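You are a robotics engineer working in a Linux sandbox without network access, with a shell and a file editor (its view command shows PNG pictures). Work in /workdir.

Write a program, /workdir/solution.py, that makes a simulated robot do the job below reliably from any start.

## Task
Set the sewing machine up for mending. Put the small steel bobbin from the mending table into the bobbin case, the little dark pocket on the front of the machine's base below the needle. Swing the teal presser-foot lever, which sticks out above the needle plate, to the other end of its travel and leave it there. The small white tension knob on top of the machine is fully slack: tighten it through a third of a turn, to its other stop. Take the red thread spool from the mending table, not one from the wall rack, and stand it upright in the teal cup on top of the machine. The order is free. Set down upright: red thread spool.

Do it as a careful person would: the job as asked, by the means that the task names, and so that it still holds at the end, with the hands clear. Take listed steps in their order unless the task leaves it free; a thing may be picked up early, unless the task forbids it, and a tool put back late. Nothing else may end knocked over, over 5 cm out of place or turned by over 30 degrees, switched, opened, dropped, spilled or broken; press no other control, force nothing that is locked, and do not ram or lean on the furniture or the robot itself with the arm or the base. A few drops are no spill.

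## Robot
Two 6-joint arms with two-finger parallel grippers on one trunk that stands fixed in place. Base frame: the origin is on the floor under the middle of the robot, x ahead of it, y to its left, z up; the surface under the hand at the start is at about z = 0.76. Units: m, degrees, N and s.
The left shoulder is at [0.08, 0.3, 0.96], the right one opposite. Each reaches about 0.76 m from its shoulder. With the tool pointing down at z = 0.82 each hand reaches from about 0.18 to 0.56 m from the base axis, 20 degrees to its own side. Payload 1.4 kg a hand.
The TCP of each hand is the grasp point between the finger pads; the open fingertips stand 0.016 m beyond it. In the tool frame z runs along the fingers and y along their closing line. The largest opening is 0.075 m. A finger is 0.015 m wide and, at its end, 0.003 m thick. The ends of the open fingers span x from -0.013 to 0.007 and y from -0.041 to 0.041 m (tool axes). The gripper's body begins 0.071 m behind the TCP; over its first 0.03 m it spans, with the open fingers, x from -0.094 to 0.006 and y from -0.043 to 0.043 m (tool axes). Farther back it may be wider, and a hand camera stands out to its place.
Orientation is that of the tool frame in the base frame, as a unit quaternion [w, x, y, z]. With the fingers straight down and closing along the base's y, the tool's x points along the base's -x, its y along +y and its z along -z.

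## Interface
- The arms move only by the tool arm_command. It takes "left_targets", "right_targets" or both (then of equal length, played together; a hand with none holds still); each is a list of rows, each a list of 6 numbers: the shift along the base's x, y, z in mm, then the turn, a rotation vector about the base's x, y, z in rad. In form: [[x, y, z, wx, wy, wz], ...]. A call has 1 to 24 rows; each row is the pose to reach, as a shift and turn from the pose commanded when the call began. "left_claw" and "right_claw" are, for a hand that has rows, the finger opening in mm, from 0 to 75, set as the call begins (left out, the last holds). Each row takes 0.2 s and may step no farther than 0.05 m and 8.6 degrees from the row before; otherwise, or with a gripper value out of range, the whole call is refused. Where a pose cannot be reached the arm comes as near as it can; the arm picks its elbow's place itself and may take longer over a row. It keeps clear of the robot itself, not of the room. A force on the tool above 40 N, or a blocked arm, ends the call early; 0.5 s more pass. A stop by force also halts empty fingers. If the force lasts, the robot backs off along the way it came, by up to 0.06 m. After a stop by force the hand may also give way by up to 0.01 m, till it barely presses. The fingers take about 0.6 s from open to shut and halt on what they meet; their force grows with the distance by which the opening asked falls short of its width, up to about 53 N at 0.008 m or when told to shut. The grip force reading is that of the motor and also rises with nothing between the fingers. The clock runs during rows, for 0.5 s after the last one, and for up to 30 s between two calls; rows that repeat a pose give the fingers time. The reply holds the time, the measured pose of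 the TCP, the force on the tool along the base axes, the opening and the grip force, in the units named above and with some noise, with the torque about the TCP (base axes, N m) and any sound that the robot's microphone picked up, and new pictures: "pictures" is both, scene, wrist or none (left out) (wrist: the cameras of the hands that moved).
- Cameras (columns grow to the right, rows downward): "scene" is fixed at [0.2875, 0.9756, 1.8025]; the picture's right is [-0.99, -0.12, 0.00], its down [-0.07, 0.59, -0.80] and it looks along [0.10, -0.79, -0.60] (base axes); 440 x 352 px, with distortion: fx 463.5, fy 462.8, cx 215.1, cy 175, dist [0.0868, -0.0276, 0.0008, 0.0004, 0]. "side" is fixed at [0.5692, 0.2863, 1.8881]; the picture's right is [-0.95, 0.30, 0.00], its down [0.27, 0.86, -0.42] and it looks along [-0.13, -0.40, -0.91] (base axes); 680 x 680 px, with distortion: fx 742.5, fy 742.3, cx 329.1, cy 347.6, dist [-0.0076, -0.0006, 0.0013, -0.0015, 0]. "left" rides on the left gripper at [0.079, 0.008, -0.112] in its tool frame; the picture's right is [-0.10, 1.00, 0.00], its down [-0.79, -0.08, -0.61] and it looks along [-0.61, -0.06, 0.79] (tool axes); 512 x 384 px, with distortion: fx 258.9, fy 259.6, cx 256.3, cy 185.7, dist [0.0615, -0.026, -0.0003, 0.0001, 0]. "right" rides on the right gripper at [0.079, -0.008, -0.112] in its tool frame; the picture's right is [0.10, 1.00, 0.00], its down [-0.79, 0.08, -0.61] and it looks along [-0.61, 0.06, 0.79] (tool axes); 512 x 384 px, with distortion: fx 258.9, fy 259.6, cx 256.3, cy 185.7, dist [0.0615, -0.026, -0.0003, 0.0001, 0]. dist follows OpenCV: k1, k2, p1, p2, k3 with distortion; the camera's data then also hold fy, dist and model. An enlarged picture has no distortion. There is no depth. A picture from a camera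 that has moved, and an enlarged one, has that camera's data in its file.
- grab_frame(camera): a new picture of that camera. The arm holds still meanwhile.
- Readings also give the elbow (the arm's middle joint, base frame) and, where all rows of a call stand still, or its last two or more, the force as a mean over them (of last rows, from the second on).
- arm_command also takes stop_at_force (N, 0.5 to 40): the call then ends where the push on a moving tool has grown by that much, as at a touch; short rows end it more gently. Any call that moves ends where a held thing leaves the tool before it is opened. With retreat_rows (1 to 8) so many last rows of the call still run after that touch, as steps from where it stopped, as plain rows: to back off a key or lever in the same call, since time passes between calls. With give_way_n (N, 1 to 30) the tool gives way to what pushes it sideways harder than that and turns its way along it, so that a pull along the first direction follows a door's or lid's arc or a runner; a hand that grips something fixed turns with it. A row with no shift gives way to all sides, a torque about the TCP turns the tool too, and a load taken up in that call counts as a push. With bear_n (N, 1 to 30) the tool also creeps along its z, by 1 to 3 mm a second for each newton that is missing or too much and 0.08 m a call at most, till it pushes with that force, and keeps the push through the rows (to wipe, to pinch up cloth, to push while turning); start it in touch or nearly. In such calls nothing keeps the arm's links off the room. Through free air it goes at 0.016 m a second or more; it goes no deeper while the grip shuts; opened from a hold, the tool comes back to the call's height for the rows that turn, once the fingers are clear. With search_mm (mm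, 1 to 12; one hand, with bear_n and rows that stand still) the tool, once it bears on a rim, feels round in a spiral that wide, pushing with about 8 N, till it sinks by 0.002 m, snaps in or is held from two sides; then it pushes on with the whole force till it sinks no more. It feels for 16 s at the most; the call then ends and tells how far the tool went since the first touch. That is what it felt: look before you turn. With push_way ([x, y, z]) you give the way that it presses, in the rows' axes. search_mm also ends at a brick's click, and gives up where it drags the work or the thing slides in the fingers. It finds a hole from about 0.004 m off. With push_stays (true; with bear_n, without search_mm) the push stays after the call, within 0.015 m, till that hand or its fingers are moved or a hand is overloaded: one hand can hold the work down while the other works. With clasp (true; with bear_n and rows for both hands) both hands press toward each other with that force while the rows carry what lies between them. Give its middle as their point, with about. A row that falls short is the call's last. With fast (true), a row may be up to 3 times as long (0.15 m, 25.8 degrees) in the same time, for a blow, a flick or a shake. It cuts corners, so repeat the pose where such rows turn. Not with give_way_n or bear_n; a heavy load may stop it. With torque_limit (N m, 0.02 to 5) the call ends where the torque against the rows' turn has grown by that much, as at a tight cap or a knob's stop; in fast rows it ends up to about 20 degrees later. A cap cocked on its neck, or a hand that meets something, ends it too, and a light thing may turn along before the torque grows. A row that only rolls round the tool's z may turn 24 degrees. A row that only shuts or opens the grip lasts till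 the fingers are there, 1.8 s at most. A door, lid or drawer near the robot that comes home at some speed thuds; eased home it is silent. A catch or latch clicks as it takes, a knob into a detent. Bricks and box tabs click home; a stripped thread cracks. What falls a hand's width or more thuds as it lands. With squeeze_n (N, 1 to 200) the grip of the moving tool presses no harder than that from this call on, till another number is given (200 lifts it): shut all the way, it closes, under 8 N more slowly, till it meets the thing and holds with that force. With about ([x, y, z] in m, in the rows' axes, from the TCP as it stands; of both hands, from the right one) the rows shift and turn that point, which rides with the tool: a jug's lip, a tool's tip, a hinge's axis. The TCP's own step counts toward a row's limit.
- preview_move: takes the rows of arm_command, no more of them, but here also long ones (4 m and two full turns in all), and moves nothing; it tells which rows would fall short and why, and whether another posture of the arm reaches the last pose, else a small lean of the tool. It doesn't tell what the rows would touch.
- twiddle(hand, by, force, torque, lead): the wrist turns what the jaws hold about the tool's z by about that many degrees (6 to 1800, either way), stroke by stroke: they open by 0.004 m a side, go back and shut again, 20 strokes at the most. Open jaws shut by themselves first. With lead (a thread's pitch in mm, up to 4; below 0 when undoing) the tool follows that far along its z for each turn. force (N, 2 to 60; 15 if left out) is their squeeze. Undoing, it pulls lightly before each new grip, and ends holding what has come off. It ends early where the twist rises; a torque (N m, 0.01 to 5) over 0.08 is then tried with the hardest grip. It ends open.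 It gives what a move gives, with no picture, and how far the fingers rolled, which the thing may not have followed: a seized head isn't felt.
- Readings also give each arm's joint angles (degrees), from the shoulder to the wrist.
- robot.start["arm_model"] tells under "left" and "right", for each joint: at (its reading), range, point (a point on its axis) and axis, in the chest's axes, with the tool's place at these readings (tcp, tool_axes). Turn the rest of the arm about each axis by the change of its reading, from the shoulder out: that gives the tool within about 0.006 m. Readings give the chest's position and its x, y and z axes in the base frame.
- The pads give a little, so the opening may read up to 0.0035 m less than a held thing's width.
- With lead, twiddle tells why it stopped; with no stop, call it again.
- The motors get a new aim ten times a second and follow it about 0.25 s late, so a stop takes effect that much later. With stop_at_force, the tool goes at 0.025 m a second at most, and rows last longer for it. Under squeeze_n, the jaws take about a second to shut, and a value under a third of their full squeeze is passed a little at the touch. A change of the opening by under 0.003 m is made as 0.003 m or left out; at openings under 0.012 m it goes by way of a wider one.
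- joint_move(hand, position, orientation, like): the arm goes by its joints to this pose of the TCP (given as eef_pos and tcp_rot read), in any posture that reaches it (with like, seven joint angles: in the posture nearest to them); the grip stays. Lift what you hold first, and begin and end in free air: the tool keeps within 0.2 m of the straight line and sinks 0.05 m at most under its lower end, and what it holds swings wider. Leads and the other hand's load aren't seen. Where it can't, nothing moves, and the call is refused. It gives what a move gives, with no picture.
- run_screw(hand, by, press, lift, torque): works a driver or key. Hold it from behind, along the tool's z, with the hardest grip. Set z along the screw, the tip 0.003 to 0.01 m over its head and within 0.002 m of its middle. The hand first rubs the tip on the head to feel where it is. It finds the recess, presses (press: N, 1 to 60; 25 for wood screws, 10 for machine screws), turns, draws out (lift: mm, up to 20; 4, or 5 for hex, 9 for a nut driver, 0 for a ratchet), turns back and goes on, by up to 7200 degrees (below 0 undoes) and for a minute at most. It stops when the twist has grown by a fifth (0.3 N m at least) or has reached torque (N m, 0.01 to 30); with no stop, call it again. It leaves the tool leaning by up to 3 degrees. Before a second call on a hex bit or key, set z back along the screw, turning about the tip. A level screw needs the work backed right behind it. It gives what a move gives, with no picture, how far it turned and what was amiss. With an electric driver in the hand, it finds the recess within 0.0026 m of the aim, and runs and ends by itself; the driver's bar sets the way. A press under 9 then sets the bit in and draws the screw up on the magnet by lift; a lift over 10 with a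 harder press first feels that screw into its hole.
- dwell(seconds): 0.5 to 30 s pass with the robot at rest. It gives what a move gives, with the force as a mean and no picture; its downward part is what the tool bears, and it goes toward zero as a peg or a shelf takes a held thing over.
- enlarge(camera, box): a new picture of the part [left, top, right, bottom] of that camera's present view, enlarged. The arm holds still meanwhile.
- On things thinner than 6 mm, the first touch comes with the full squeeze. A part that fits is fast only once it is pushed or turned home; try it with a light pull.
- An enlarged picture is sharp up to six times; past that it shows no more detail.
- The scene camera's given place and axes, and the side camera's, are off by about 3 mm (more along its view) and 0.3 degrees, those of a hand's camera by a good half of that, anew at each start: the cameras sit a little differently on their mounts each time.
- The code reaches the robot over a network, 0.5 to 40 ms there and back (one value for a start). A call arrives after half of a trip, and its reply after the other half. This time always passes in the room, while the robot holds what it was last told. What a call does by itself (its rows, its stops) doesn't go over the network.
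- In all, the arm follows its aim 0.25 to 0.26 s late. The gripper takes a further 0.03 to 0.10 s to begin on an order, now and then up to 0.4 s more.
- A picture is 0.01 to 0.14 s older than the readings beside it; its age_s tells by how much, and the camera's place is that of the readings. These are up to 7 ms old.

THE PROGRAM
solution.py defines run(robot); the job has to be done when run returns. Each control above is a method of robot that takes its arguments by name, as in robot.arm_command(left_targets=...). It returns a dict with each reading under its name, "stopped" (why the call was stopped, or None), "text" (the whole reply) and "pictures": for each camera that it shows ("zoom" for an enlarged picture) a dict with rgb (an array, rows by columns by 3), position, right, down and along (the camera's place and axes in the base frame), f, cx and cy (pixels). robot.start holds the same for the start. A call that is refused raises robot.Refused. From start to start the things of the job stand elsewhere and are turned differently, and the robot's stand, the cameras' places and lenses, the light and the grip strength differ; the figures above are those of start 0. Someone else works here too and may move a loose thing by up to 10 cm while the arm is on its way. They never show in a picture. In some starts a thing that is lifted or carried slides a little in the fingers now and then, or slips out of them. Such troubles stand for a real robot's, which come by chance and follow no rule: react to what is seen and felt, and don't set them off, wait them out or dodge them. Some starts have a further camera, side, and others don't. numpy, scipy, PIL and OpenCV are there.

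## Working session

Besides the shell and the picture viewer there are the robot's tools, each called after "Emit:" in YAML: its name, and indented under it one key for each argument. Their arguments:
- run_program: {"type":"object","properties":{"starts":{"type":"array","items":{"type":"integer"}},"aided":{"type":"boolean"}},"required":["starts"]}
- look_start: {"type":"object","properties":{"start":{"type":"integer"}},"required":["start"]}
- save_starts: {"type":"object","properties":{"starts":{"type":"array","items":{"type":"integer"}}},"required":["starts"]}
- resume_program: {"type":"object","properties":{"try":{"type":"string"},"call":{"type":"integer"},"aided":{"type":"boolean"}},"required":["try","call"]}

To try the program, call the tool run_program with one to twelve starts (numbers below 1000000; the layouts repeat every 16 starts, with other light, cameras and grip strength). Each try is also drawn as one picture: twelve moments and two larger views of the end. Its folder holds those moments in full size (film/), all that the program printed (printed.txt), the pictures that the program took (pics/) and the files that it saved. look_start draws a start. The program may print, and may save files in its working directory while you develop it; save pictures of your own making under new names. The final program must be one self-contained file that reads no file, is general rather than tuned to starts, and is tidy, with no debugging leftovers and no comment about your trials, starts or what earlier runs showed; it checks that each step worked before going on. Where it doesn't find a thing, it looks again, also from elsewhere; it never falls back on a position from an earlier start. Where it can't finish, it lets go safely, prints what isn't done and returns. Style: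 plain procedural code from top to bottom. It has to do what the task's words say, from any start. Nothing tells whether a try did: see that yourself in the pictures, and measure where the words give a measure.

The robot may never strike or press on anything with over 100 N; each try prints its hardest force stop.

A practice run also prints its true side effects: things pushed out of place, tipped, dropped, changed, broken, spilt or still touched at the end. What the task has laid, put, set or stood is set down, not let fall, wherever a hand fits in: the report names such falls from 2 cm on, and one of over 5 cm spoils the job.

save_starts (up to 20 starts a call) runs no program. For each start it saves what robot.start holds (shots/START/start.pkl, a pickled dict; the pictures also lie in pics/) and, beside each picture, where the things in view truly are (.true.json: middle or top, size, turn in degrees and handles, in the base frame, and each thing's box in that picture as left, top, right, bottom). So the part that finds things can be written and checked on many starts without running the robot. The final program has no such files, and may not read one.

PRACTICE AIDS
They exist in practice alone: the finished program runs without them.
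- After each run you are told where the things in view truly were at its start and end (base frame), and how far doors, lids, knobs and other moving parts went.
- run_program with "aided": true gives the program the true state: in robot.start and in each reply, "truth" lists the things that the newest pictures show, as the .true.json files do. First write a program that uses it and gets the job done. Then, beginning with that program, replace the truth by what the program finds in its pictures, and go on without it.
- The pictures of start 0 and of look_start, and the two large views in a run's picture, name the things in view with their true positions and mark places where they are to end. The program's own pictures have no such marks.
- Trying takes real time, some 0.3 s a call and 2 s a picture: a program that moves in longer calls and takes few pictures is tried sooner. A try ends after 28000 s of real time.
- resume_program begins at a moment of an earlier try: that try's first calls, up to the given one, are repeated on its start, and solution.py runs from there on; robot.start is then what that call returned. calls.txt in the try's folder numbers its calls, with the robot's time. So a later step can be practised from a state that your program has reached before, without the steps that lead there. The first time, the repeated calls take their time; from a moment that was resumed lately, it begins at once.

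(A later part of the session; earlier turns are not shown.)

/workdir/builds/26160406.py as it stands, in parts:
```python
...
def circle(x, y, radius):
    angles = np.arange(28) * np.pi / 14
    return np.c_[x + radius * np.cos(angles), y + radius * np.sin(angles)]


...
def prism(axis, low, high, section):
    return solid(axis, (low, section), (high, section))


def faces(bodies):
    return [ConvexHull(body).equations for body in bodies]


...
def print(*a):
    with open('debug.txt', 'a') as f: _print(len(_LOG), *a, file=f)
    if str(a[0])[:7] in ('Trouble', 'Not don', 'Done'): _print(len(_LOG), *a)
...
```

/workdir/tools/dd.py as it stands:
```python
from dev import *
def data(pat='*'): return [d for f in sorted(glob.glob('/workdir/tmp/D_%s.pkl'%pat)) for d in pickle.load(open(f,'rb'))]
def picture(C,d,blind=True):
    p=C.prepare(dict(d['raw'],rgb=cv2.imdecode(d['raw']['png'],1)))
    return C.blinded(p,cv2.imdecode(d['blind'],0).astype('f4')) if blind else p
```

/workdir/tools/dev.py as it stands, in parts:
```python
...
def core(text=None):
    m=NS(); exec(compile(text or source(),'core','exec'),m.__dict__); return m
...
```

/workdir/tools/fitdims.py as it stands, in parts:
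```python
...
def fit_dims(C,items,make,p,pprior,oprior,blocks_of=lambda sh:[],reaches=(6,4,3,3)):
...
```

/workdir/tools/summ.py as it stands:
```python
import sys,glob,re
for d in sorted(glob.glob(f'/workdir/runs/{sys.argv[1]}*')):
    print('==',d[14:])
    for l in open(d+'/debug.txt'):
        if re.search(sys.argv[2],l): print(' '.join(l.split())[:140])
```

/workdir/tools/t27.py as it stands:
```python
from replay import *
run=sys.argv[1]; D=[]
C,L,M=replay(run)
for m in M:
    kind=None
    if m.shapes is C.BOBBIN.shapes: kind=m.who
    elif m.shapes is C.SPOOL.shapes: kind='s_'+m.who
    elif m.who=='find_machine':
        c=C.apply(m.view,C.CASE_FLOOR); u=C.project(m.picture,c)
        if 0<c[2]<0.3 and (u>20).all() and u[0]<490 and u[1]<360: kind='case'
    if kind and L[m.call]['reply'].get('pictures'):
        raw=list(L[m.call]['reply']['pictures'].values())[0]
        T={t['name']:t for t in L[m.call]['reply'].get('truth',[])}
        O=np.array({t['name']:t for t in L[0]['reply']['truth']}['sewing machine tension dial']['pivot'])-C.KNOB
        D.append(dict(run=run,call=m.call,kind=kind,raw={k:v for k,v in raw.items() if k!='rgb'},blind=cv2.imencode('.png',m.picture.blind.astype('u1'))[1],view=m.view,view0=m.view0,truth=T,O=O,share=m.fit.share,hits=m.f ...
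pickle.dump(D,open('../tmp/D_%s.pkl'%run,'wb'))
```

Emit:
run_program:
  starts: [3,9,10,11,12,14,15]
  aided: true

```text
start 3: the program ran to its end; ended at 235 s after 205 calls; force stops 0; side effects: none; picture: runs/015_start3/film.png
truly, at the start (base frame, m): wound bobbin middle [0.477, 0.093, 0.766], turned 56.0 degrees; sewing machine bobbin case top [0.543, 0.146, 0.792], turned -90.0 degrees; sewing machine foot lever middle [0.589, 0.102, 0.948], turned to 0.0 degrees (shut 0.0, open 35.0); sewing machine tension dial middle [0.658, 0.06, 1.06], turned to 0.0 degrees (shut 0.0, open 120.0); red thread spool middle [0.477, -0.134, 0.787], turned 63.0 degrees; sewing machine spool cup top [0.668, -0.09, 1.052], turned -90.0 degrees; white thread spool middle [0.458, -0.29, 0.787], turned 0.0 degrees; blue thread spool middle [0.448, -0.25, 0.787], turned 0.0 degrees; denim patch middle [0.447, 0.343, 0.761], its own corners [[0.488, 0.266, 0.761], [0.513, 0.392, 0.761], [0.408, 0.419, 0.761], [0.384, 0.293, 0.761]], 100% lying open; bobbin winder button middle [0.56, -0.42, 0.797], slid to -0.0 (shut 0.0, open 0.003); bobbin winder spindle middle [0.6, -0.38, 0.8], turned to -0.0 degrees (shut 0.0, open 360.0); sewing machine power switch middle [0.556, -0.15, 0.796], turned to -0.0 degrees (shut 0.0, open 20.0); bobbin winder middle [0.588, -0.42, 0.788], turned -90.0 degrees; sewing machine stitch dial middle [0.581, -0.125, 0.9], turned to 0.0 degrees (shut 0.0, open 120.0); sewing machine needle bar middle [0.636, 0.146, 0.914], slid to -0.0 (shut 0.0, open 0.024); sewing machine presser foot middle [0.652, 0.146, 0.869], slid to 0.0 (shut 0.0, open 0.013)
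truly, at the end (base frame, m): wound bobbin middle [0.543, 0.145, 0.8], turned 114.0 degrees; sewing machine bobbin case top [0.543, 0.146, 0.792], turned -90.0 degrees; sewing machine foot lever middle [0.6, 0.102, 0.914], turned to 35.0 degrees (shut 0.0, open 35.0); sewing machine tension dial middle [0.658, 0.06, 1.06], turned to 120.0 degrees (shut 0.0, open 120.0); red thread spool middle [0.671, -0.089, 1.081], turned 130.0 degrees; sewing machine spool cup top [0.668, -0.09, 1.052], turned -90.0 degrees; white thread spool middle [0.458, -0.29, 0.787], turned 0.0 degrees; blue thread spool middle [0.448, -0.25, 0.787], turned 0.0 degrees; denim patch middle [0.447, 0.343, 0.761], its own corners [[0.488, 0.266, 0.761], [0.513, 0.392, 0.761], [0.408, 0.419, 0.761], [0.384, 0.293, 0.761]], 100% lying open; sewing machine stitch dial middle [0.581, -0.125, 0.9], turned to 0.0 degrees (shut 0.0, open 120.0); bobbin winder button middle [0.56, -0.42, 0.797], slid to -0.0 (shut 0.0, open 0.003); sewing machine power switch middle [0.556, -0.15, 0.796], turned to -0.0 degrees (shut 0.0, open 20.0); sewing machine hand wheel middle [0.658, -0.202, 1.0], turned to 0.0 degrees (shut 0.0, open 360.0); bobbin winder spindle middle [0.6, -0.38, 0.8], turned to -0.0 degrees (shut 0.0, open 360.0); sewing machine needle bar middle [0.636, 0.146, 0.914], slid to -0.0 (shut 0.0, open 0.024); bobbin winder middle [0.588, -0.42, 0.788], turned -90.0 degrees
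truly, parts that move: sewing machine foot lever turns from 0 (shut) to 35 (open) degrees: 0 at the start, 0 to 35 on the way, 35 at the end; sewing machine tension dial turns from 0 (shut) to 120 (open) degrees: 0 at the start, 0 to 120 on the way, 120 at the end; bobbin winder button slides from 0 (shut) to 3 (open) mm: -0 at the start, -0 to -0 on the way, -0 at the end; bobbin winder spindle turns from 0 (shut) to 360 (open) degrees: -0 at the start, -0 to -0 on the way, -0 at the end; sewing machine power switch turns from 0 (shut) to 20 (open) degrees: -0 at the start, -0 to -0 on the way, -0 at the end; sewing machine stitch dial turns from 0 (shut) to 120 (open) degrees: 0 at the start, 0 to 0 on the way, 0 at the end; sewing machine needle bar slides from 0 (shut) to 24 (open) mm: -0 at the start, -0 to -0 on the way, -0 at the end; sewing machine presser foot slides from 0 (shut) to 13 (open) mm: 0 at the start, 0 to 13 on the way, 13 at the end

start 9: the program ran to its end; ended at 192 s after 169 calls; force stops 0; side effects: none; picture: runs/015_start9/film.png
truly, at the start (base frame, m): wound bobbin middle [0.457, 0.002, 0.766], turned 68.0 degrees; sewing machine bobbin case top [0.543, 0.096, 0.792], turned -90.0 degrees; sewing machine foot lever middle [0.589, 0.052, 0.948], turned to 0.0 degrees (shut 0.0, open 35.0); sewing machine tension dial middle [0.658, 0.01, 1.06], turned to 0.0 degrees (shut 0.0, open 120.0); red thread spool middle [0.453, -0.121, 0.787], turned -126.0 degrees; sewing machine spool cup top [0.668, -0.14, 1.052], turned -90.0 degrees; blue thread spool middle [0.448, -0.3, 0.787], turned 0.0 degrees; white thread spool middle [0.458, -0.34, 0.787], turned 0.0 degrees; denim patch middle [0.447, 0.293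, 0.761], its own corners [[0.488, 0.216, 0.761], [0.513, 0.342, 0.761], [0.408, 0.369, 0.761], [0.384, 0.243, 0.761]], 100% lying open; sewing machine power switch middle [0.556, -0.2, 0.796], turned to -0.0 degrees (shut 0.0, open 20.0); sewing machine stitch dial middle [0.581, -0.175, 0.9], turned to 0.0 degrees (shut 0.0, open 120.0); bobbin winder button middle [0.56, -0.47, 0.797], slid to -0.0 (shut 0.0, open 0.003); bobbin winder spindle middle [0.6, -0.43, 0.8], turned to -0.0 degrees (shut 0.0, open 360.0); bobbin winder middle [0.588, -0.47, 0.788], turned -90.0 degrees; sewing machine hand wheel middle [0.658, -0.252, 1.0], turned to -0.0 degrees (shut 0.0, open 360.0); sewing machine start button middle [0.604, 0.098, 0.94], slid to -0.0 (shut 0.0, open 0.003)
truly, at the end (base frame, m): wound bobbin middle [0.541, 0.097, 0.8], turned 114.0 degrees; sewing machine bobbin case top [0.543, 0.096, 0.792], turned -90.0 degrees; sewing machine foot lever middle [0.6, 0.052, 0.914], turned to 35.0 degrees (shut 0.0, open 35.0); sewing machine tension dial middle [0.658, 0.01, 1.06], turned to 120.0 degrees (shut 0.0, open 120.0); red thread spool middle [0.668, -0.141, 1.081], turned -137.0 degrees; sewing machine spool cup top [0.668, -0.14, 1.052], turned -90.0 degrees; blue thread spool middle [0.448, -0.3, 0.787], turned 0.0 degrees; white thread spool middle [0.458, -0.34, 0.787], turned 0.0 degrees; denim patch middle [0.447, 0.293, 0.761], its own corners [[0.488, 0.216, 0.761], [0.513, 0.342, 0.761], [0.408, 0.369, 0.761], [0.384, 0.243, 0.761]], 100% lying open; sewing machine stitch dial middle [0.581, -0.175, 0.9], turned to 0.0 degrees (shut 0.0, open 120.0); sewing machine power switch middle [0.556, -0.2, 0.796], turned to -0.0 degrees (shut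 0.0, open 20.0); sewing machine hand wheel middle [0.658, -0.252, 1.0], turned to -0.0 degrees (shut 0.0, open 360.0); sewing machine start button middle [0.604, 0.098, 0.94], slid to -0.0 (shut 0.0, open 0.003); bobbin winder button middle [0.56, -0.47, 0.797], slid to -0.0 (shut 0.0, open 0.003); bobbin winder spindle middle [0.6, -0.43, 0.8], turned to -0.0 degrees (shut 0.0, open 360.0); sewing machine needle bar middle [0.636, 0.096, 0.914], slid to -0.0 (shut 0.0, open 0.024)
truly, parts that move: sewing machine foot lever turns from 0 (shut) to 35 (open) degrees: 0 at the start, 0 to 35 on the way, 35 at the end; sewing machine tension dial turns from 0 (shut) to 120 (open) degrees: 0 at the start, 0 to 120 on the way, 120 at the end; sewing machine power switch turns from 0 (shut) to 20 (open) degrees: -0 at the start, -0 to -0 on the way, -0 at the end; sewing machine stitch dial turns from 0 (shut) to 120 (open) degrees: 0 at the start, 0 to 0 on the way, 0 at the end; bobbin winder button slides from 0 (shut) to 3 (open) mm: -0 at the start, -0 to -0 on the way, -0 at the end; bobbin winder spindle turns from 0 (shut) to 360 (open) degrees: -0 at the start, -0 to -0 on the way, -0 at the end; sewing machine hand wheel turns from 0 (shut) to 360 (open) degrees: -0 at the start, -0 to -0 on the way, -0 at the end; sewing machine start button slides from 0 (shut) to 3 (open) mm: -0 at the start, -0 to -0 on the way, -0 at the end

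start 10: the program ran to its end; ended at 209 s after 180 calls; force stops 0; side effects: none; picture: runs/015_start10/film.png
truly, at the start (base frame, m): wound bobbin middle [0.477, 0.0, 0.766], turned -108.0 degrees; sewing machine bobbin case top [0.543, 0.046, 0.792], turned -90.0 degrees; sewing machine foot lever middle [0.589, 0.002, 0.948], turned to 0.0 degrees (shut 0.0, open 35.0); sewing machine tension dial middle [0.658, -0.04, 1.06], turned to 0.0 degrees (shut 0.0, open 120.0); red thread spool middle [0.449, -0.145, 0.787], turned 145.0 degrees; sewing machine spool cup top [0.668, -0.19, 1.052], turned -90.0 degrees; blue thread spool middle [0.448, -0.35, 0.787], turned 0.0 degrees; denim patch middle [0.447, 0.243, 0.761], its own corners [[0.488, 0.166, 0.761], [0.513, 0.292, 0.761], [0.408, 0.319, 0.761], [0.384, 0.193, 0.761]], 100% lying open; white thread spool middle [0.458, -0.39, 0.787], turned 0.0 degrees; sewing machine power switch middle [0.556, -0.25, 0.796], turned to -0.0 degrees (shut 0.0, open 20.0); sewing machine stitch dial middle [0.581, -0.225, 0.9], turned to 0.0 degrees (shut 0.0, open 120.0); bobbin winder spindle middle [0.6, -0.48, 0.8], turned to -0.0 degrees (shut 0.0, open 360.0); sewing machine hand wheel middle [0.658, -0.302, 1.0], turned to -0.0 degrees (shut 0.0, open 360.0); bobbin winder button middle [0.56, -0.52, 0.797], slid to -0.0 (shut 0.0, open 0.003); sewing machine middle [0.633, -0.1, 0.916], turned -90.0 degrees; bobbin winder middle [0.588, -0.52, 0.788], turned -90.0 degrees
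truly, at the end (base frame, m): wound bobbin middle [0.544, 0.046, 0.8], turned -87.0 degrees; sewing machine bobbin case top [0.543, 0.046, 0.792], turned -90.0 degrees; sewing machine foot lever middle [0.6, 0.002, 0.914], turned to 35.0 degrees (shut 0.0, open 35.0); sewing machine tension dial middle [0.658, -0.04, 1.06], turned to 120.0 degrees (shut 0.0, open 120.0); red thread spool middle [0.671, -0.191, 1.081], turned 131.0 degrees; sewing machine spool cup top [0.668, -0.19, 1.052], turned -90.0 degrees; blue thread spool middle [0.448, -0.35, 0.787], turned 0.0 degrees; white thread spool middle [0.458, -0.39, 0.787], turned 0.0 degrees; denim patch middle [0.447, 0.243, 0.761], its own corners [[0.488, 0.166, 0.761], [0.513, 0.292, 0.761], [0.408, 0.319, 0.761], [0.384, 0.193, 0.761]], 100% lying open; sewing machine stitch dial middle [0.581, -0.225, 0.9], turned to 0.0 degrees (shut 0.0, open 120.0); sewing machine power switch middle [0.556, -0.25, 0.796], turned to -0.0 degrees (shut 0.0, open 20.0); sewing machine hand wheel middle [0.658, -0.302, 1.0], turned to 0.0 degrees (shut 0.0, open 360.0); sewing machine start button middle [0.604, 0.048, 0.94], slid to -0.0 (shut 0.0, open 0.003); bobbin winder button middle [0.56, -0.52, 0.797], slid to -0.0 (shut 0.0, open 0.003); bobbin winder spindle middle [0.6, -0.48, 0.8], turned to -0.0 degrees (shut 0.0, open 360.0); sewing machine middle [0.633, -0.1, 0.916], turned -90.0 degrees
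truly, parts that move: sewing machine foot lever turns from 0 (shut) to 35 (open) degrees: 0 at the start, 0 to 35 on the way, 35 at the end; sewing machine tension dial turns from 0 (shut) to 120 (open) degrees: 0 at the start, 0 to 120 on the way, 120 at the end; sewing machine power switch turns from 0 (shut) to 20 (open) degrees: -0 at the start, -0 to -0 on the way, -0 at the end; sewing machine stitch dial turns from 0 (shut) to 120 (open) degrees: 0 at the start, 0 to 0 on the way, 0 at the end; bobbin winder spindle turns from 0 (shut) to 360 (open) degrees: -0 at the start, -0 to -0 on the way, -0 at the end; sewing machine hand wheel turns from 0 (shut) to 360 (open) degrees: -0 at the start, -0 to -0 on the way, 0 at the end; bobbin winder button slides from 0 (shut) to 3 (open) mm: -0 at the start, -0 to -0 on the way, -0 at the end; sewing machine start button slides from 0 (shut) to 3 (open) mm: -0 at the start, -0 to -0 on the way, -0 at the end

start 11: the program ran to its end; ended at 223 s after 195 calls; force stops 0; side effects: none; picture: runs/015_start11/film.png
truly, at the start (base frame, m): wound bobbin middle [0.361, 0.163, 0.766], turned 36.0 degrees; sewing machine bobbin case top [0.493, 0.146, 0.792], turned -90.0 degrees; sewing machine foot lever middle [0.539, 0.102, 0.948], turned to 0.0 degrees (shut 0.0, open 35.0); sewing machine tension dial middle [0.608, 0.06, 1.06], turned to 0.0 degrees (shut 0.0, open 120.0); red thread spool middle [0.309, -0.129, 0.787], turned 71.0 degrees; sewing machine spool cup top [0.618, -0.09, 1.052], turned -90.0 degrees; white thread spool middle [0.408, -0.29, 0.787], turned 0.0 degrees; blue thread spool middle [0.398, -0.25, 0.787], turned 0.0 degrees; denim patch middle [0.397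, 0.343, 0.761], its own corners [[0.438, 0.266, 0.761], [0.463, 0.392, 0.761], [0.358, 0.419, 0.761], [0.334, 0.293, 0.761]], 100% lying open; bobbin winder button middle [0.51, -0.42, 0.797], slid to -0.0 (shut 0.0, open 0.003); sewing machine power switch middle [0.506, -0.15, 0.796], turned to -0.0 degrees (shut 0.0, open 20.0); bobbin winder middle [0.538, -0.42, 0.788], turned -90.0 degrees; sewing machine stitch dial middle [0.531, -0.125, 0.9], turned to 0.0 degrees (shut 0.0, open 120.0); sewing machine hand wheel middle [0.608, -0.202, 1.0], turned to -0.0 degrees (shut 0.0, open 360.0); sewing machine start button middle [0.554, 0.148, 0.94], slid to -0.0 (shut 0.0, open 0.003); sewing machine presser foot middle [0.602, 0.146, 0.869], slid to 0.0 (shut 0.0, open 0.013)
truly, at the end (base frame, m): wound bobbin middle [0.492, 0.147, 0.8], turned 80.0 degrees; sewing machine bobbin case top [0.493, 0.146, 0.792], turned -90.0 degrees; sewing machine foot lever middle [0.55, 0.102, 0.914], turned to 35.0 degrees (shut 0.0, open 35.0); sewing machine tension dial middle [0.608, 0.06, 1.06], turned to 120.0 degrees (shut 0.0, open 120.0); red thread spool middle [0.619, -0.091, 1.081], turned 25.0 degrees; sewing machine spool cup top [0.618, -0.09, 1.052], turned -90.0 degrees; white thread spool middle [0.408, -0.29, 0.787], turned 0.0 degrees; blue thread spool middle [0.398, -0.25, 0.787], turned 0.0 degrees; sewing machine stitch dial middle [0.531, -0.125, 0.9], turned to 0.0 degrees (shut 0.0, open 120.0); denim patch middle [0.397, 0.343, 0.761], its own corners [[0.438, 0.266, 0.761], [0.463, 0.392, 0.761], [0.358, 0.419, 0.761], [0.334, 0.293, 0.761]], 100% lying open; sewing machine hand wheel middle [0.608, -0.202, 1.0], turned to -0.0 degrees (shut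 0.0, open 360.0); bobbin winder button middle [0.51, -0.42, 0.797], slid to -0.0 (shut 0.0, open 0.003); bobbin winder spindle middle [0.55, -0.38, 0.8], turned to -0.0 degrees (shut 0.0, open 360.0); sewing machine power switch middle [0.506, -0.15, 0.796], turned to -0.0 degrees (shut 0.0, open 20.0); bobbin winder middle [0.538, -0.42, 0.788], turned -90.0 degrees; sewing machine start button middle [0.554, 0.148, 0.94], slid to -0.0 (shut 0.0, open 0.003)
truly, parts that move: sewing machine foot lever turns from 0 (shut) to 35 (open) degrees: 0 at the start, 0 to 35 on the way, 35 at the end; sewing machine tension dial turns from 0 (shut) to 120 (open) degrees: 0 at the start, 0 to 120 on the way, 120 at the end; bobbin winder button slides from 0 (shut) to 3 (open) mm: -0 at the start, -0 to -0 on the way, -0 at the end; sewing machine power switch turns from 0 (shut) to 20 (open) degrees: -0 at the start, -0 to -0 on the way, -0 at the end; sewing machine stitch dial turns from 0 (shut) to 120 (open) degrees: 0 at the start, 0 to 0 on the way, 0 at the end; sewing machine hand wheel turns from 0 (shut) to 360 (open) degrees: -0 at the start, -0 to -0 on the way, -0 at the end; sewing machine start button slides from 0 (shut) to 3 (open) mm: -0 at the start, -0 to -0 on the way, -0 at the end; sewing machine presser foot slides from 0 (shut) to 13 (open) mm: 0 at the start, 0 to 13 on the way, 13 at the end

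start 12: the program ran to its end; ended at 234 s after 201 calls; force stops 0; side effects: none; picture: runs/015_start12/film.png
truly, at the start (base frame, m): wound bobbin middle [0.411, 0.115, 0.766], turned 37.0 degrees; sewing machine bobbin case top [0.543, 0.146, 0.792], turned -90.0 degrees; sewing machine foot lever middle [0.589, 0.102, 0.948], turned to 0.0 degrees (shut 0.0, open 35.0); sewing machine tension dial middle [0.658, 0.06, 1.06], turned to 0.0 degrees (shut 0.0, open 120.0); red thread spool middle [0.388, -0.142, 0.787], turned -60.0 degrees; sewing machine spool cup top [0.668, -0.09, 1.052], turned -90.0 degrees; white thread spool middle [0.458, -0.29, 0.787], turned 0.0 degrees; blue thread spool middle [0.448, -0.25, 0.787], turned 0.0 degrees; denim patch middle [0.447, 0.343, 0.761], its own corners [[0.488, 0.266, 0.761], [0.513, 0.392, 0.761], [0.408, 0.419, 0.761], [0.384, 0.293, 0.761]], 100% lying open; bobbin winder spindle middle [0.6, -0.38, 0.8], turned to -0.0 degrees (shut 0.0, open 360.0); sewing machine power switch middle [0.556, -0.15, 0.796], turned to -0.0 degrees (shut 0.0, open 20.0); bobbin winder middle [0.588, -0.42, 0.788], turned -90.0 degrees; sewing machine stitch dial middle [0.581, -0.125, 0.9], turned to 0.0 degrees (shut 0.0, open 120.0); sewing machine start button middle [0.604, 0.148, 0.94], slid to -0.0 (shut 0.0, open 0.003); sewing machine hand wheel middle [0.658, -0.202, 1.0], turned to -0.0 degrees (shut 0.0, open 360.0); sewing machine presser foot middle [0.652, 0.146, 0.869], slid to 0.0 (shut 0.0, open 0.013)
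truly, at the end (base frame, m): wound bobbin middle [0.541, 0.146, 0.8], turned 55.0 degrees; sewing machine bobbin case top [0.543, 0.146, 0.792], turned -90.0 degrees; sewing machine foot lever middle [0.6, 0.102, 0.914], turned to 35.0 degrees (shut 0.0, open 35.0); sewing machine tension dial middle [0.658, 0.06, 1.06], turned to 120.0 degrees (shut 0.0, open 120.0); red thread spool middle [0.671, -0.093, 1.081], turned -77.0 degrees; sewing machine spool cup top [0.668, -0.09, 1.052], turned -90.0 degrees; white thread spool middle [0.458, -0.29, 0.787], turned 0.0 degrees; blue thread spool middle [0.448, -0.25, 0.787], turned 0.0 degrees; denim patch middle [0.447, 0.343, 0.761], its own corners [[0.488, 0.266, 0.761], [0.513, 0.392, 0.761], [0.408, 0.419, 0.761], [0.384, 0.293, 0.761]], 100% lying open; sewing machine stitch dial middle [0.581, -0.125, 0.9], turned to 0.0 degrees (shut 0.0, open 120.0); sewing machine start button middle [0.604, 0.148, 0.94], slid to -0.0 (shut 0.0, open 0.003); bobbin winder button middle [0.56, -0.42, 0.797], slid to -0.0 (shut 0.0, open 0.003); sewing machine power switch middle [0.556, -0.15, 0.796], turned to -0.0 degrees (shut 0.0, open 20.0); sewing machine hand wheel middle [0.658, -0.202, 1.0], turned to 0.0 degrees (shut 0.0, open 360.0); bobbin winder spindle middle [0.6, -0.38, 0.8], turned to -0.0 degrees (shut 0.0, open 360.0); sewing machine needle bar middle [0.636, 0.146, 0.914], slid to -0.0 (shut 0.0, open 0.024)
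truly, parts that move: sewing machine foot lever turns from 0 (shut) to 35 (open) degrees: 0 at the start, 0 to 35 on the way, 35 at the end; sewing machine tension dial turns from 0 (shut) to 120 (open) degrees: 0 at the start, 0 to 120 on the way, 120 at the end; bobbin winder spindle turns from 0 (shut) to 360 (open) degrees: -0 at the start, -0 to -0 on the way, -0 at the end; sewing machine power switch turns from 0 (shut) to 20 (open) degrees: -0 at the start, -0 to -0 on the way, -0 at the end; sewing machine stitch dial turns from 0 (shut) to 120 (open) degrees: 0 at the start, 0 to 0 on the way, 0 at the end; sewing machine start button slides from 0 (shut) to 3 (open) mm: -0 at the start, -0 to -0 on the way, -0 at the end; sewing machine hand wheel turns from 0 (shut) to 360 (open) degrees: -0 at the start, -0 to -0 on the way, 0 at the end; sewing machine presser foot slides from 0 (shut) to 13 (open) mm: 0 at the start, 0 to 13 on the way, 13 at the end

start 14: the program ran to its end; ended at 221 s after 189 calls; force stops 0; side effects: none; picture: runs/015_start14/film.png
truly, at the start (base frame, m): wound bobbin middle [0.426, 0.108, 0.766], turned 110.0 degrees; sewing machine bobbin case top [0.543, 0.096, 0.792], turned -90.0 degrees; sewing machine foot lever middle [0.589, 0.052, 0.948], turned to 0.0 degrees (shut 0.0, open 35.0); sewing machine tension dial middle [0.658, 0.01, 1.06], turned to 0.0 degrees (shut 0.0, open 120.0); red thread spool middle [0.492, -0.018, 0.787], turned -60.0 degrees; sewing machine spool cup top [0.668, -0.14, 1.052], turned -90.0 degrees; blue thread spool middle [0.448, -0.3, 0.787], turned 0.0 degrees; white thread spool middle [0.458, -0.34, 0.787], turned 0.0 degrees; denim patch middle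 [0.447, 0.293, 0.761], its own corners [[0.488, 0.216, 0.761], [0.513, 0.342, 0.761], [0.408, 0.369, 0.761], [0.384, 0.243, 0.761]], 100% lying open; sewing machine power switch middle [0.556, -0.2, 0.796], turned to -0.0 degrees (shut 0.0, open 20.0); sewing machine stitch dial middle [0.581, -0.175, 0.9], turned to 0.0 degrees (shut 0.0, open 120.0); bobbin winder button middle [0.56, -0.47, 0.797], slid to -0.0 (shut 0.0, open 0.003); bobbin winder spindle middle [0.6, -0.43, 0.8], turned to -0.0 degrees (shut 0.0, open 360.0); bobbin winder middle [0.588, -0.47, 0.788], turned -90.0 degrees; sewing machine hand wheel middle [0.658, -0.252, 1.0], turned to -0.0 degrees (shut 0.0, open 360.0); sewing machine start button middle [0.604, 0.098, 0.94], slid to -0.0 (shut 0.0, open 0.003)
truly, at the end (base frame, m): wound bobbin middle [0.543, 0.096, 0.8], turned 115.0 degrees; sewing machine bobbin case top [0.543, 0.096, 0.792], turned -90.0 degrees; sewing machine foot lever middle [0.6, 0.052, 0.914], turned to 35.0 degrees (shut 0.0, open 35.0); sewing machine tension dial middle [0.658, 0.01, 1.06], turned to 120.0 degrees (shut 0.0, open 120.0); red thread spool middle [0.67, -0.14, 1.081], turned -78.0 degrees; sewing machine spool cup top [0.668, -0.14, 1.052], turned -90.0 degrees; blue thread spool middle [0.448, -0.3, 0.787], turned 0.0 degrees; white thread spool middle [0.458, -0.34, 0.787], turned 0.0 degrees; denim patch middle [0.447, 0.293, 0.761], its own corners [[0.488, 0.216, 0.761], [0.513, 0.342, 0.761], [0.408, 0.369, 0.761], [0.384, 0.243, 0.761]], 100% lying open; sewing machine stitch dial middle [0.581, -0.175, 0.9], turned to 0.0 degrees (shut 0.0, open 120.0); sewing machine power switch middle [0.556, -0.2, 0.796], turned to -0.0 degrees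 (shut 0.0, open 20.0); sewing machine hand wheel middle [0.658, -0.252, 1.0], turned to -0.0 degrees (shut 0.0, open 360.0); sewing machine start button middle [0.604, 0.098, 0.94], slid to -0.0 (shut 0.0, open 0.003); bobbin winder button middle [0.56, -0.47, 0.797], slid to -0.0 (shut 0.0, open 0.003); bobbin winder spindle middle [0.6, -0.43, 0.8], turned to -0.0 degrees (shut 0.0, open 360.0); sewing machine needle bar middle [0.636, 0.096, 0.914], slid to -0.0 (shut 0.0, open 0.024)
truly, parts that move: sewing machine foot lever turns from 0 (shut) to 35 (open) degrees: 0 at the start, 0 to 35 on the way, 35 at the end; sewing machine tension dial turns from 0 (shut) to 120 (open) degrees: 0 at the start, 0 to 120 on the way, 120 at the end; sewing machine power switch turns from 0 (shut) to 20 (open) degrees: -0 at the start, -0 to -0 on the way, -0 at the end; sewing machine stitch dial turns from 0 (shut) to 120 (open) degrees: 0 at the start, 0 to 0 on the way, 0 at the end; bobbin winder button slides from 0 (shut) to 3 (open) mm: -0 at the start, -0 to -0 on the way, -0 at the end; bobbin winder spindle turns from 0 (shut) to 360 (open) degrees: -0 at the start, -0 to -0 on the way, -0 at the end; sewing machine hand wheel turns from 0 (shut) to 360 (open) degrees: -0 at the start, -0 to -0 on the way, -0 at the end; sewing machine start button slides from 0 (shut) to 3 (open) mm: -0 at the start, -0 to -0 on the way, -0 at the end

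start 15: the program ran to its end; ended at 221 s after 188 calls; force stops 0; side effects: none; picture: runs/015_start15/film.png
truly, at the start (base frame, m): wound bobbin middle [0.544, -0.015, 0.766], turned -169.0 degrees; sewing machine bobbin case top [0.593, 0.046, 0.792], turned -90.0 degrees; sewing machine foot lever middle [0.639, 0.002, 0.948], turned to 0.0 degrees (shut 0.0, open 35.0); sewing machine tension dial middle [0.708, -0.04, 1.06], turned to 0.0 degrees (shut 0.0, open 120.0); red thread spool middle [0.497, -0.018, 0.787], turned -66.0 degrees; sewing machine spool cup top [0.718, -0.19, 1.052], turned -90.0 degrees; blue thread spool middle [0.498, -0.35, 0.787], turned 0.0 degrees; denim patch middle [0.497, 0.243, 0.761], its own corners [[0.538, 0.166, 0.761], [0.563, 0.292, 0.761], [0.458, 0.319, 0.761], [0.434, 0.193, 0.761]], 100% lying open; white thread spool middle [0.508, -0.39, 0.787], turned 0.0 degrees; sewing machine power switch middle [0.606, -0.25, 0.796], turned to -0.0 degrees (shut 0.0, open 20.0); sewing machine stitch dial middle [0.631, -0.225, 0.9], turned to 0.0 degrees (shut 0.0, open 120.0); bobbin winder button middle [0.61, -0.52, 0.797], slid to -0.0 (shut 0.0, open 0.003); bobbin winder spindle middle [0.65, -0.48, 0.8], turned to -0.0 degrees (shut 0.0, open 360.0); sewing machine hand wheel middle [0.708, -0.302, 1.0], turned to -0.0 degrees (shut 0.0, open 360.0); bobbin winder middle [0.638, -0.52, 0.788], turned -90.0 degrees; sewing machine middle [0.683, -0.1, 0.916], turned -90.0 degrees
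truly, at the end (base frame, m): wound bobbin middle [0.593, 0.046, 0.8], turned 173.0 degrees; sewing machine bobbin case top [0.593, 0.046, 0.792], turned -90.0 degrees; sewing machine foot lever middle [0.65, 0.002, 0.914], turned to 35.0 degrees (shut 0.0, open 35.0); sewing machine tension dial middle [0.708, -0.04, 1.06], turned to 120.0 degrees (shut 0.0, open 120.0); red thread spool middle [0.721, -0.191, 1.081], turned -71.0 degrees; sewing machine spool cup top [0.718, -0.19, 1.052], turned -90.0 degrees; blue thread spool middle [0.498, -0.35, 0.787], turned 0.0 degrees; white thread spool middle [0.508, -0.39, 0.787], turned 0.0 degrees; denim patch middle [0.497, 0.243, 0.761], its own corners [[0.538, 0.166, 0.761], [0.563, 0.292, 0.761], [0.458, 0.319, 0.761], [0.434, 0.193, 0.761]], 100% lying open; sewing machine stitch dial middle [0.631, -0.225, 0.9], turned to 0.0 degrees (shut 0.0, open 120.0); sewing machine power switch middle [0.606, -0.25, 0.796], turned to -0.0 degrees (shut 0.0, open 20.0); sewing machine hand wheel middle [0.708, -0.302, 1.0], turned to 0.0 degrees (shut 0.0, open 360.0); bobbin winder button middle [0.61, -0.52, 0.797], slid to -0.0 (shut 0.0, open 0.003); bobbin winder spindle middle [0.65, -0.48, 0.8], turned to -0.0 degrees (shut 0.0, open 360.0); sewing machine start button middle [0.654, 0.048, 0.94], slid to -0.0 (shut 0.0, open 0.003); sewing machine middle [0.683, -0.1, 0.916], turned -90.0 degrees
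truly, parts that move: sewing machine foot lever turns from 0 (shut) to 35 (open) degrees: 0 at the start, 0 to 35 on the way, 35 at the end; sewing machine tension dial turns from 0 (shut) to 120 (open) degrees: 0 at the start, 0 to 120 on the way, 120 at the end; sewing machine power switch turns from 0 (shut) to 20 (open) degrees: -0 at the start, -0 to -0 on the way, -0 at the end; sewing machine stitch dial turns from 0 (shut) to 120 (open) degrees: 0 at the start, 0 to 0 on the way, 0 at the end; bobbin winder button slides from 0 (shut) to 3 (open) mm: -0 at the start, -0 to -0 on the way, -0 at the end; bobbin winder spindle turns from 0 (shut) to 360 (open) degrees: -0 at the start, -0 to -0 on the way, -0 at the end; sewing machine hand wheel turns from 0 (shut) to 360 (open) degrees: -0 at the start, -0 to -0 on the way, 0 at the end; sewing machine start button slides from 0 (shut) to 3 (open) mm: -0 at the start, -0 to -0 on the way, -0 at the end
```

```bash
cd /workdir; python3 tools/summ.py 015 'hover|down|seated|wide' | cut -c1-110; python3 tools/summ.py 015 'track' | awk '/==/{printf "\n%s ", $2} /track/{printf "%s ", $(NF-2)}'
```

```text
== 015_start10
101 hover foot [-0.1 0.1 26. ] est-true [-1.4 0.3 -0.7] tilt 7 7 gap 0.0282
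104 down foot [ 1.3 -1.5 4. ] est-true [-1.5 -0.2 0.2] tilt 8 8 gap 0.0282
109 seated [ 0. -0.1 -0.7 0.1 0.3 0. ] 108 0.72 0.8
169 hover foot [ 0.2 -0.6 17.8] est-true [-0.9 -1.7 -0.2] tilt 1 0 gap 0.0192
171 down foot [ 1.5 -0.1 13. ] est-true [ 0.5 -0.1 -0. ] tilt 0 0 gap 0.0192
178 seated [ 1. -0.3 0.4 -0. -0.1 0. ] 54 0.84 0.6
== 015_start11
111 hover foot [-0.2 -0.8 25.2] est-true [-0.3 0.5 -1.3] tilt 1 1 gap 0.0289
115 down foot [0.5 0.4 2.2] est-true [-0.4 1.4 -0.3] tilt 2 2 gap 0.0289
120 seated [-1.4 -1.4 -0.8 -0.1 0.7 0. ] 92 0.7 1.3
184 hover foot [-0.4 -0.4 17.5] est-true [ 0.6 -1.5 0.5] tilt 1 1 gap 0.0194
186 down foot [ 0.1 -0.1 9.1] est-true [ 1.1 -1.2 0.1] tilt 1 1 gap 0.0194
193 seated [-0.1 0.6 0.1 0. -0.3 -0. ] 65 1.0 0.4
== 015_start12
120 hover foot [ 1.9 0.2 24.8] est-true [-1.2 2.3 -0. ] tilt 9 8 gap 0.0288
123 down foot [ 2. -1.5 2.4] est-true [-1.5 1.5 -0.5] tilt 10 9 gap 0.0288
128 seated [ 1. -2.3 -0.3 0.1 -0. -0. ] 90 0.68 0.9
190 hover foot [-0.3 0.4 17.7] est-true [ 0.7 -0.6 -0.3] tilt 1 1 gap 0.0171
192 down foot [-1.2 0. 8.4] est-true [ 0.8 -0. 0.4] tilt 0 0 gap 0.0171
199 seated [-0.9 0.3 -0.1 -0. -0.2 0. ] 65 1.0 0.4
== 015_start14
113 hover foot [ 1.2 -0.1 27.7] est-true [-0.6 -0. 0. ] tilt 6 5 gap 0.029
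116 down foot [1.5 0.1 1.9] est-true [-0.8 0.2 0.2] tilt 7 6 gap 0.029
121 seated [ 0.2 -0.6 -0.4 -0. -0.9 0. ] 106 0.72 1.1
178 hover foot [-0.2 -0.3 17.5] est-true [-0.2 -2.3 1.5] tilt 1 1 gap 0.0169
180 down foot [ 0.3 0.2 10.4] est-true [0.4 0.2 0.4] tilt 1 1 gap 0.0169
187 seated [ 0.1 0.1 0.2 -0. -0.2 0. ] 65 1.0 0.3
== 015_start15
108 hover foot [ 0.8 -1.5 24.4] est-true [-1.5 -0.7 -1.1] tilt 16 16 gap 0.0288
113 down foot [2.1 0.8 2.7] est-true [-1.6 0.6 -1.9] tilt 16 16 gap 0.0288
118 seated [-0.1 -1.9 1.4 -0.2 0. 0. ] 90 0.67 1.6
177 hover foot [-0.2 0. 18.3] est-true [-0.2 -0.1 1.3] tilt 1 1 gap 0.017
179 down foot [-0.7 -0.2 7.4] est-true [-0.7 -0.3 0.4] tilt 1 1 gap 0.017
186 seated [ 0.1 0.2 0.2 0. -0.3 0. ] 65 1.0 0.4
== 015_start3
125 hover foot [ 0. -3.3 29.3] est-true [-0.1 0.3 -0.6] tilt 9 9 gap 0.0269
130 down foot [2.8 0.7 3.6] est-true [ 0.1 0.2 -1.4] tilt 10 10 gap 0.0269
135 seated [ 0.8 -1.6 -0.7 0.2 -0.1 0. ] 90 0.68 1.0
189 load fit wide [ 7.1 0.6 9.4 0.1 -2.4 0. ] 105 0.55 2.4
194 hover foot [-0.4 0.2 17.5] est-true [0.6 0.1 1.5] tilt 1 1 gap 0.0172
196 down foot [0.9 0.5 9.4] est-true [0.8 1.4 0.4] tilt 1 1 gap 0.0172
203 seated [ 0.3 -1. 0.3 0. -0.1 0. ] 65 1.0 0.5
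== 015_start9
93 hover foot [ 0.8 -0.6 28.9] est-true [ 0.8 1. -0.7] tilt 4 4 gap 0.0276
96 down foot [ 0.2 -0.4 1.6] est-true [-0.2 1. -0. ] tilt 5 5 gap 0.0276
101 seated [-1.3 -1. -0.9 0.1 -0. -0. ] 95 0.71 1.1
140 load fit wide [ 5.6 0.8 1.3 -1.3 -1.2 -0. ] 163 0.83 1.8
149 load fit wide [ 5.5 -0.1 8.3 0.9 7.1 -0. ] 136 0.65 2.3
158 hover foot [-0.4 0.1 18.6] est-true [0.5 0.3 0.6] tilt 2 2 gap 0.017
160 down foot [-1.9 1.4 8.7] est-true [ 0.1 -0.5 0.7] tilt 1 1 gap 0.017
162 load fit wide [ 2.6 -0.3 -0.6 0.1 -2.2 0. ] 123 0.61 0.7
167 seated [-1.1 1.3 -0.1 -0. -0.2 0. ] 63 1.0 0.6

015_start10 0.99 0.94 0.92 0.84 0.88 0.99 
015_start11 1.0 0.07 0.99 0.87 0.9 0.89 0.83 0.62 
015_start12 0.99 0.86 0.92 0.89 0.87 0.5 
015_start14 0.99 0.82 0.92 0.75 0.86 0.94 
015_start15 0.96 0.81 0.92 0.83 0.67 1.0 
015_start3 0.99 0.02 0.89 0.92 0.94 0.89 0.92 0.93 
015_start9 0.97 0.87 0.96 0.86 0.92 0.98 
```

```bash
cd /workdir; sed -n '/track bobbin/,$p' runs/015_start9/debug.txt | cut -c1-130; sed -n '/track bobbin/,$p' runs/015_start10/debug.txt | cut -c1-130| tail -14;  sed -n '/track bobbin/,$p' runs/015_start3/debug.txt | cut -c1-130| sed -n 3,14p; cd tools; for r in 3 9 10 11 12 14 15; do timeout 100 python3 t27.py 015_start$r; done
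```

```text
128   track bobbin [-189.6   52.4] 173 0.86 0.3 True
131   track bobbin [-189.5   52.3] 194 0.92 1.1 True
134   track bobbin [-189.4   52.2] 197 0.98 1.4 True
135   settle 0.8671267097209012
136   gap 0.017
137    gripped foot [-85.2 -94.9 -34. ] est-true [-2.2  1.1 -1. ] tilt 0 2 gap 0.017
140     load fit [ 0.5  1.2  2.1 -1.1 -0.7  0. ] 137 0.68 2.2
140     load fit wide [ 5.6  0.8  1.3 -1.3 -1.2 -0. ] 163 0.83 1.8
141    lifted foot [-81.6 -96.  -18.5] est-true [ 2.4  0.2 -0.5] tilt 1 2 gap 0.017
145     load fit [ 0.4 -0.4 -0.1 -0.2  0.1 -0. ] 161 0.8 0.5
146    near foot [-79.9   0.9  41. ] est-true [ 1.   0.1 -0. ] tilt 2 2 gap 0.017
149     load fit [ 0.  -0.1  0.1 -0.  -0.1  0. ] 129 0.64 0.1
149     load fit wide [ 5.5 -0.1  8.3  0.9  7.1 -0. ] 136 0.65 2.3
150    near foot [-47.2   4.3  39.3] est-true [ 0.6 -0.5  0.3] tilt 2 2 gap 0.017
153     load fit [-0.   0.1 -0.1  0.1 -0.   0. ] 169 0.84 0.1
154    high foot [ 0.5  0.1 28.4] est-true [0.3 0.2 0.4] tilt 2 2 gap 0.017
157     load fit [ 0.   0.2  0.2 -0.1  0.1  0. ] 157 0.78 0.3
157   settle 0.0007205327601767412
158    hover foot [-0.4  0.1 18.6] est-true [0.5 0.3 0.6] tilt 2 2 gap 0.017
158   reach 3.672071882332623
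160    down foot [-1.9  1.4  8.7] est-true [ 0.1 -0.5  0.7] tilt 1 1 gap 0.017
162     load fit [ 0.1 -0.3 -0.5  0.1 -0.1  0. ] 131 0.65 0.5
162     load fit wide [ 2.6 -0.3 -0.6  0.1 -2.2  0. ] 123 0.61 0.7
163   opened 0.027
167   seated [-1.1  1.3 -0.1 -0.  -0.2  0. ] 63 1.0 0.6
150     load fit [-0.   0.  -0.   0.1  0.   0. ] 167 0.83 0.1
151    near foot [-81.3   6.3  34.3] est-true [ 0.8 -0.8  0.3] tilt 1 1 gap 0.0192
154     load fit [-0.2  0.2  0.2 -0.   0.   0. ] 165 0.81 0.3
155    near foot [-50.    0.8  38.4] est-true [ 1.  -0.2 -0.6] tilt 0 0 gap 0.0192
158     load fit [-0.1 -0.1 -0.1  0.1 -0.   0. ] 170 0.84 0.2
159    high foot [ 1.9 -1.  31.6] est-true [-0.1 -0.   0.6] tilt 0 0 gap 0.0192
162     load fit [-0.3  0.  -0.4  0.  -0.1  0. ] 179 0.89 0.3
168   settle 0.0007071823328974869
169    hover foot [ 0.2 -0.6 17.8] est-true [-0.9 -1.7 -0.2] tilt 1 0 gap 0.0192
169   reach 6.9082820268303795
171    down foot [ 1.5 -0.1 13. ] est-true [ 0.5 -0.1 -0. ] tilt 0 0 gap 0.0192
173     load fit [ 0.1 -0.   0.3 -0.1  0.   0. ] 185 0.92 0.2
174   opened 0.0291
178   seated [ 1.  -0.3  0.4 -0.  -0.1  0. ] 54 0.84 0.6
166   track bobbin [-169.9   93. ] 186 0.93 2.4 True
167   settle 0.3998795177434875
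168   gap 0.0172
169    gripped foot [-65.4 -53.2 -34. ] est-true [ 0.6 -1.2  0. ] tilt 0 0 gap 0.0172
172     load fit [ 0.4  0.7 -0.5  0.4  0.   0. ] 172 0.85 1.0
173    lifted foot [-69.5 -51.1 -19.8] est-true [ 0.6 -0.1  0.2] tilt 1 1 gap 0.0172
177     load fit [ 0.3 -1.3  0.3  0.3 -0.  -0. ] 162 0.8 1.3
178    near foot [-77.4   1.5  41.7] est-true [ 0.4 -0.5  0.7] tilt 2 1 gap 0.0172
181     load fit [ 0.2  0.7 -0.3 -0.2  0.1  0. ] 154 0.76 0.8
182    near foot [-50.4   2.5  37.9] est-true [ 0.5  0.4 -0.1] tilt 1 1 gap 0.0172
185     load fit [-0.1 -0.1 -0.  -0.  -0.   0. ] 152 0.75 0.1
186    high foot [-0.4  1.2 29.8] est-true [0.5 0.1 0.8] tilt 1 1 gap 0.0172
```

```bash
cd /workdir; python3 tools/summ.py 01[45] '^[0-9]+ +(spool|high|hover|settled|down)' | awk '/==/{printf "\n%s ", $2} / spool /{printf "tilt %s ", $4} /gap 0.02[5-9]/{s=$0; sub(/^[0-9]+ /,"",s); sub(/ tilt.*/,"",s); sub(/foot /,"",s); sub(/est-true /,"",s); printf "%s ", s}'; echo; cat > tools/t32.py <<'E'
from fitdims import *
C=core(); D=data()
seen=set(); items=[]
for d in D:
    k=(d['run'],d['call'])
    if d['kind'] in('s_track','s_fit_within') and d['share']>.7 and k not in seen: seen.add(k); items.append(d)
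print(items[0]['truth']['red thread spool'])
def spool(p): return [("red",C.prism(2,p[0],p[1],C.circle(0,0,p[2]))),("any",C.prism(2,p[1],55.2,C.circle(0,0,p[3]))),("any",C.prism(2,p[4],p[0],C.circle(0,0,p[3])))]
for kind in('s_track','s_fit_within'):
    it=[(picture(C,d),d['view']) for d in items if d['kind']==kind][::2]
    p,off=fit_dims(C,it,spool,np.array([5.1,50.7,13.5,14.75,.5]),[.3,.3,.3,.3,1e3],[.1,.1,.1,1,1,1],lambda sh:C.faces(b for _,b in sh),(4,3,3))
    print(kind,len(it),p,off.mean(0))
E
cd tools; timeout 500 python3 t32.py
```

```text
014_start0 tilt 66 high [ 0. 0. 45.9] [ 0. -0.3 -0.6] hover [ 1.5 -0.2 28.1] [-0.2 0.3 -0.4] settled [ 1.5 -0.2 28.1] [-0.2 0.3 -0.4] down [ 1.7 -0.7 0.7] [-0.5 0.8 -0.9] 
014_start1 tilt 66 high [ 0.7 -0.1 47. ] [-1.3 -0.5 -0.5] hover [-0. -1.5 26.8] [-1.7 0.1 -0.7] settled [ 1.2 -0. 25.3] [-1.6 0.5 -0.3] down [ 1.8 -0.9 1.2] [-2. 0.7 0.6] 
014_start2 tilt 66 high [-0.2 1.3 46.1] [-1.1 -0.2 -0.4] hover [ 2.8 0.5 27.5] [-1. 0. -0.] settled [ 2.8 0.5 27.5] [-1. 0. -0.] down [ 1.2 -1.9 0.7] [-1.6 -0.4 0.1] 
014_start6 tilt 69 high [-1.2 -1.4 46.2] [-1.6 0. -0.4] hover [ 1.3 0.1 28.5] [-1.9 1.6 -0.1] settled [ 1.3 0.1 28.5] [-1.9 1.6 -0.1] down [0.3 2. 1.4] [-1.1 1.3 -0.2] 
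014_start7 tilt 60 high [-0.6 -0.5 46.8] [-0.7 -0.4 -0.7] hover [-0.1 -1.1 28.5] [-0.9 0.2 -0. ] settled [ 0.7 0.4 29. ] [-0.4 0.6 -0.5] down [2. 1.6 0.2] [-1. 1.7 -0.3] 
015_start10 tilt 70 high [ 1.3 0.6 46.8] [-0.5 -0.3 0.1] hover [-0.1 0.1 26. ] [-1.4 0.3 -0.7] settled [-0.1 0.1 26. ] [-1.4 0.3 -0.7] down [ 1.3 -1.5 4. ] [-1.5 -0.2 0.2] 
015_start11 tilt 61 high [ 0.6 -0.5 44.6] [ 1. 0.5 -0.9] hover [-0.2 -0.8 25.2] [-0.3 0.5 -1.3] settled [ 2.4 -0.5 28.2] [-0.1 -0.3 -1.3] down [0.5 0.4 2.2] [-0.4 1.4 -0.3] 
015_start12 tilt 71 high [ 0.2 -2. 45.4] [-1.2 -0.1 -0.5] hover [ 1.9 0.2 24.8] [-1.2 2.3 -0. ] settled [ 1.9 0.2 24.8] [-1.2 2.3 -0. ] down [ 2. -1.5 2.4] [-1.5 1.5 -0.5] 
015_start14 tilt 68 high [ 0.1 -0.3 45.3] [-1. -0.3 -0.4] hover [ 1.2 -0.1 27.7] [-0.6 -0. 0. ] settled [ 1.2 -0.1 27.7] [-0.6 -0. 0. ] down [1.5 0.1 1.9] [-0.8 0.2 0.2] 
015_start15 tilt 79 high [ 0.4 0.1 44.7] [-2.2 -0. -0.9] hover [ 0.8 -1.5 24.4] [-1.5 -0.7 -1.1] settled [ 3.8 0.3 31.4] [-1.4 -0.1 -1.3] down [2.1 0.8 2.7] [-1.6 0.6 -1.9] 
015_start3 tilt 72 high [ 0.3 -1.9 47. ] [-0. 0.5 -0.9] hover [ 0. -3.3 29.3] [-0.1 0.3 -0.6] settled [ 1.1 0.2 31.4] [-0.4 0.7 -0.5] down [2.8 0.7 3.6] [ 0.1 0.2 -1.4] 
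015_start9 tilt 66 high [ 2. 0.8 41.9] [ 1.1 1.3 -1.7] hover [ 0.8 -0.6 28.9] [ 0.8 1. -0.7] settled [ 0.8 -0.6 28.9] [ 0.8 1. -0.7] down [ 0.2 -0.4 1.6] [-0.2 1. -0. ] 
{'name': 'red thread spool', 'centre': [0.388, -0.132, 0.787], 'size': [0.03, 0.03, 0.055], 'yaw': 31.0, 'tilt': 0, 'foot_top_z': [0.76, 0.815]}
{0: np.float64(0.97), 1: np.float64(0.86), 2: np.float64(0.92)}
s_track 24 [ 5.2  50.73 13.46 14.68  0.5 ] [-0.5  -0.17  0.06 -0.21  0.3   0.02]
{0: np.float64(0.98), 2: np.float64(0.88)}
s_fit_within 30 [ 5.15 50.7  13.49 14.75  0.5 ] [-0.01 -0.01 -0.01 -0.05 -0.16 -0.  ]
```

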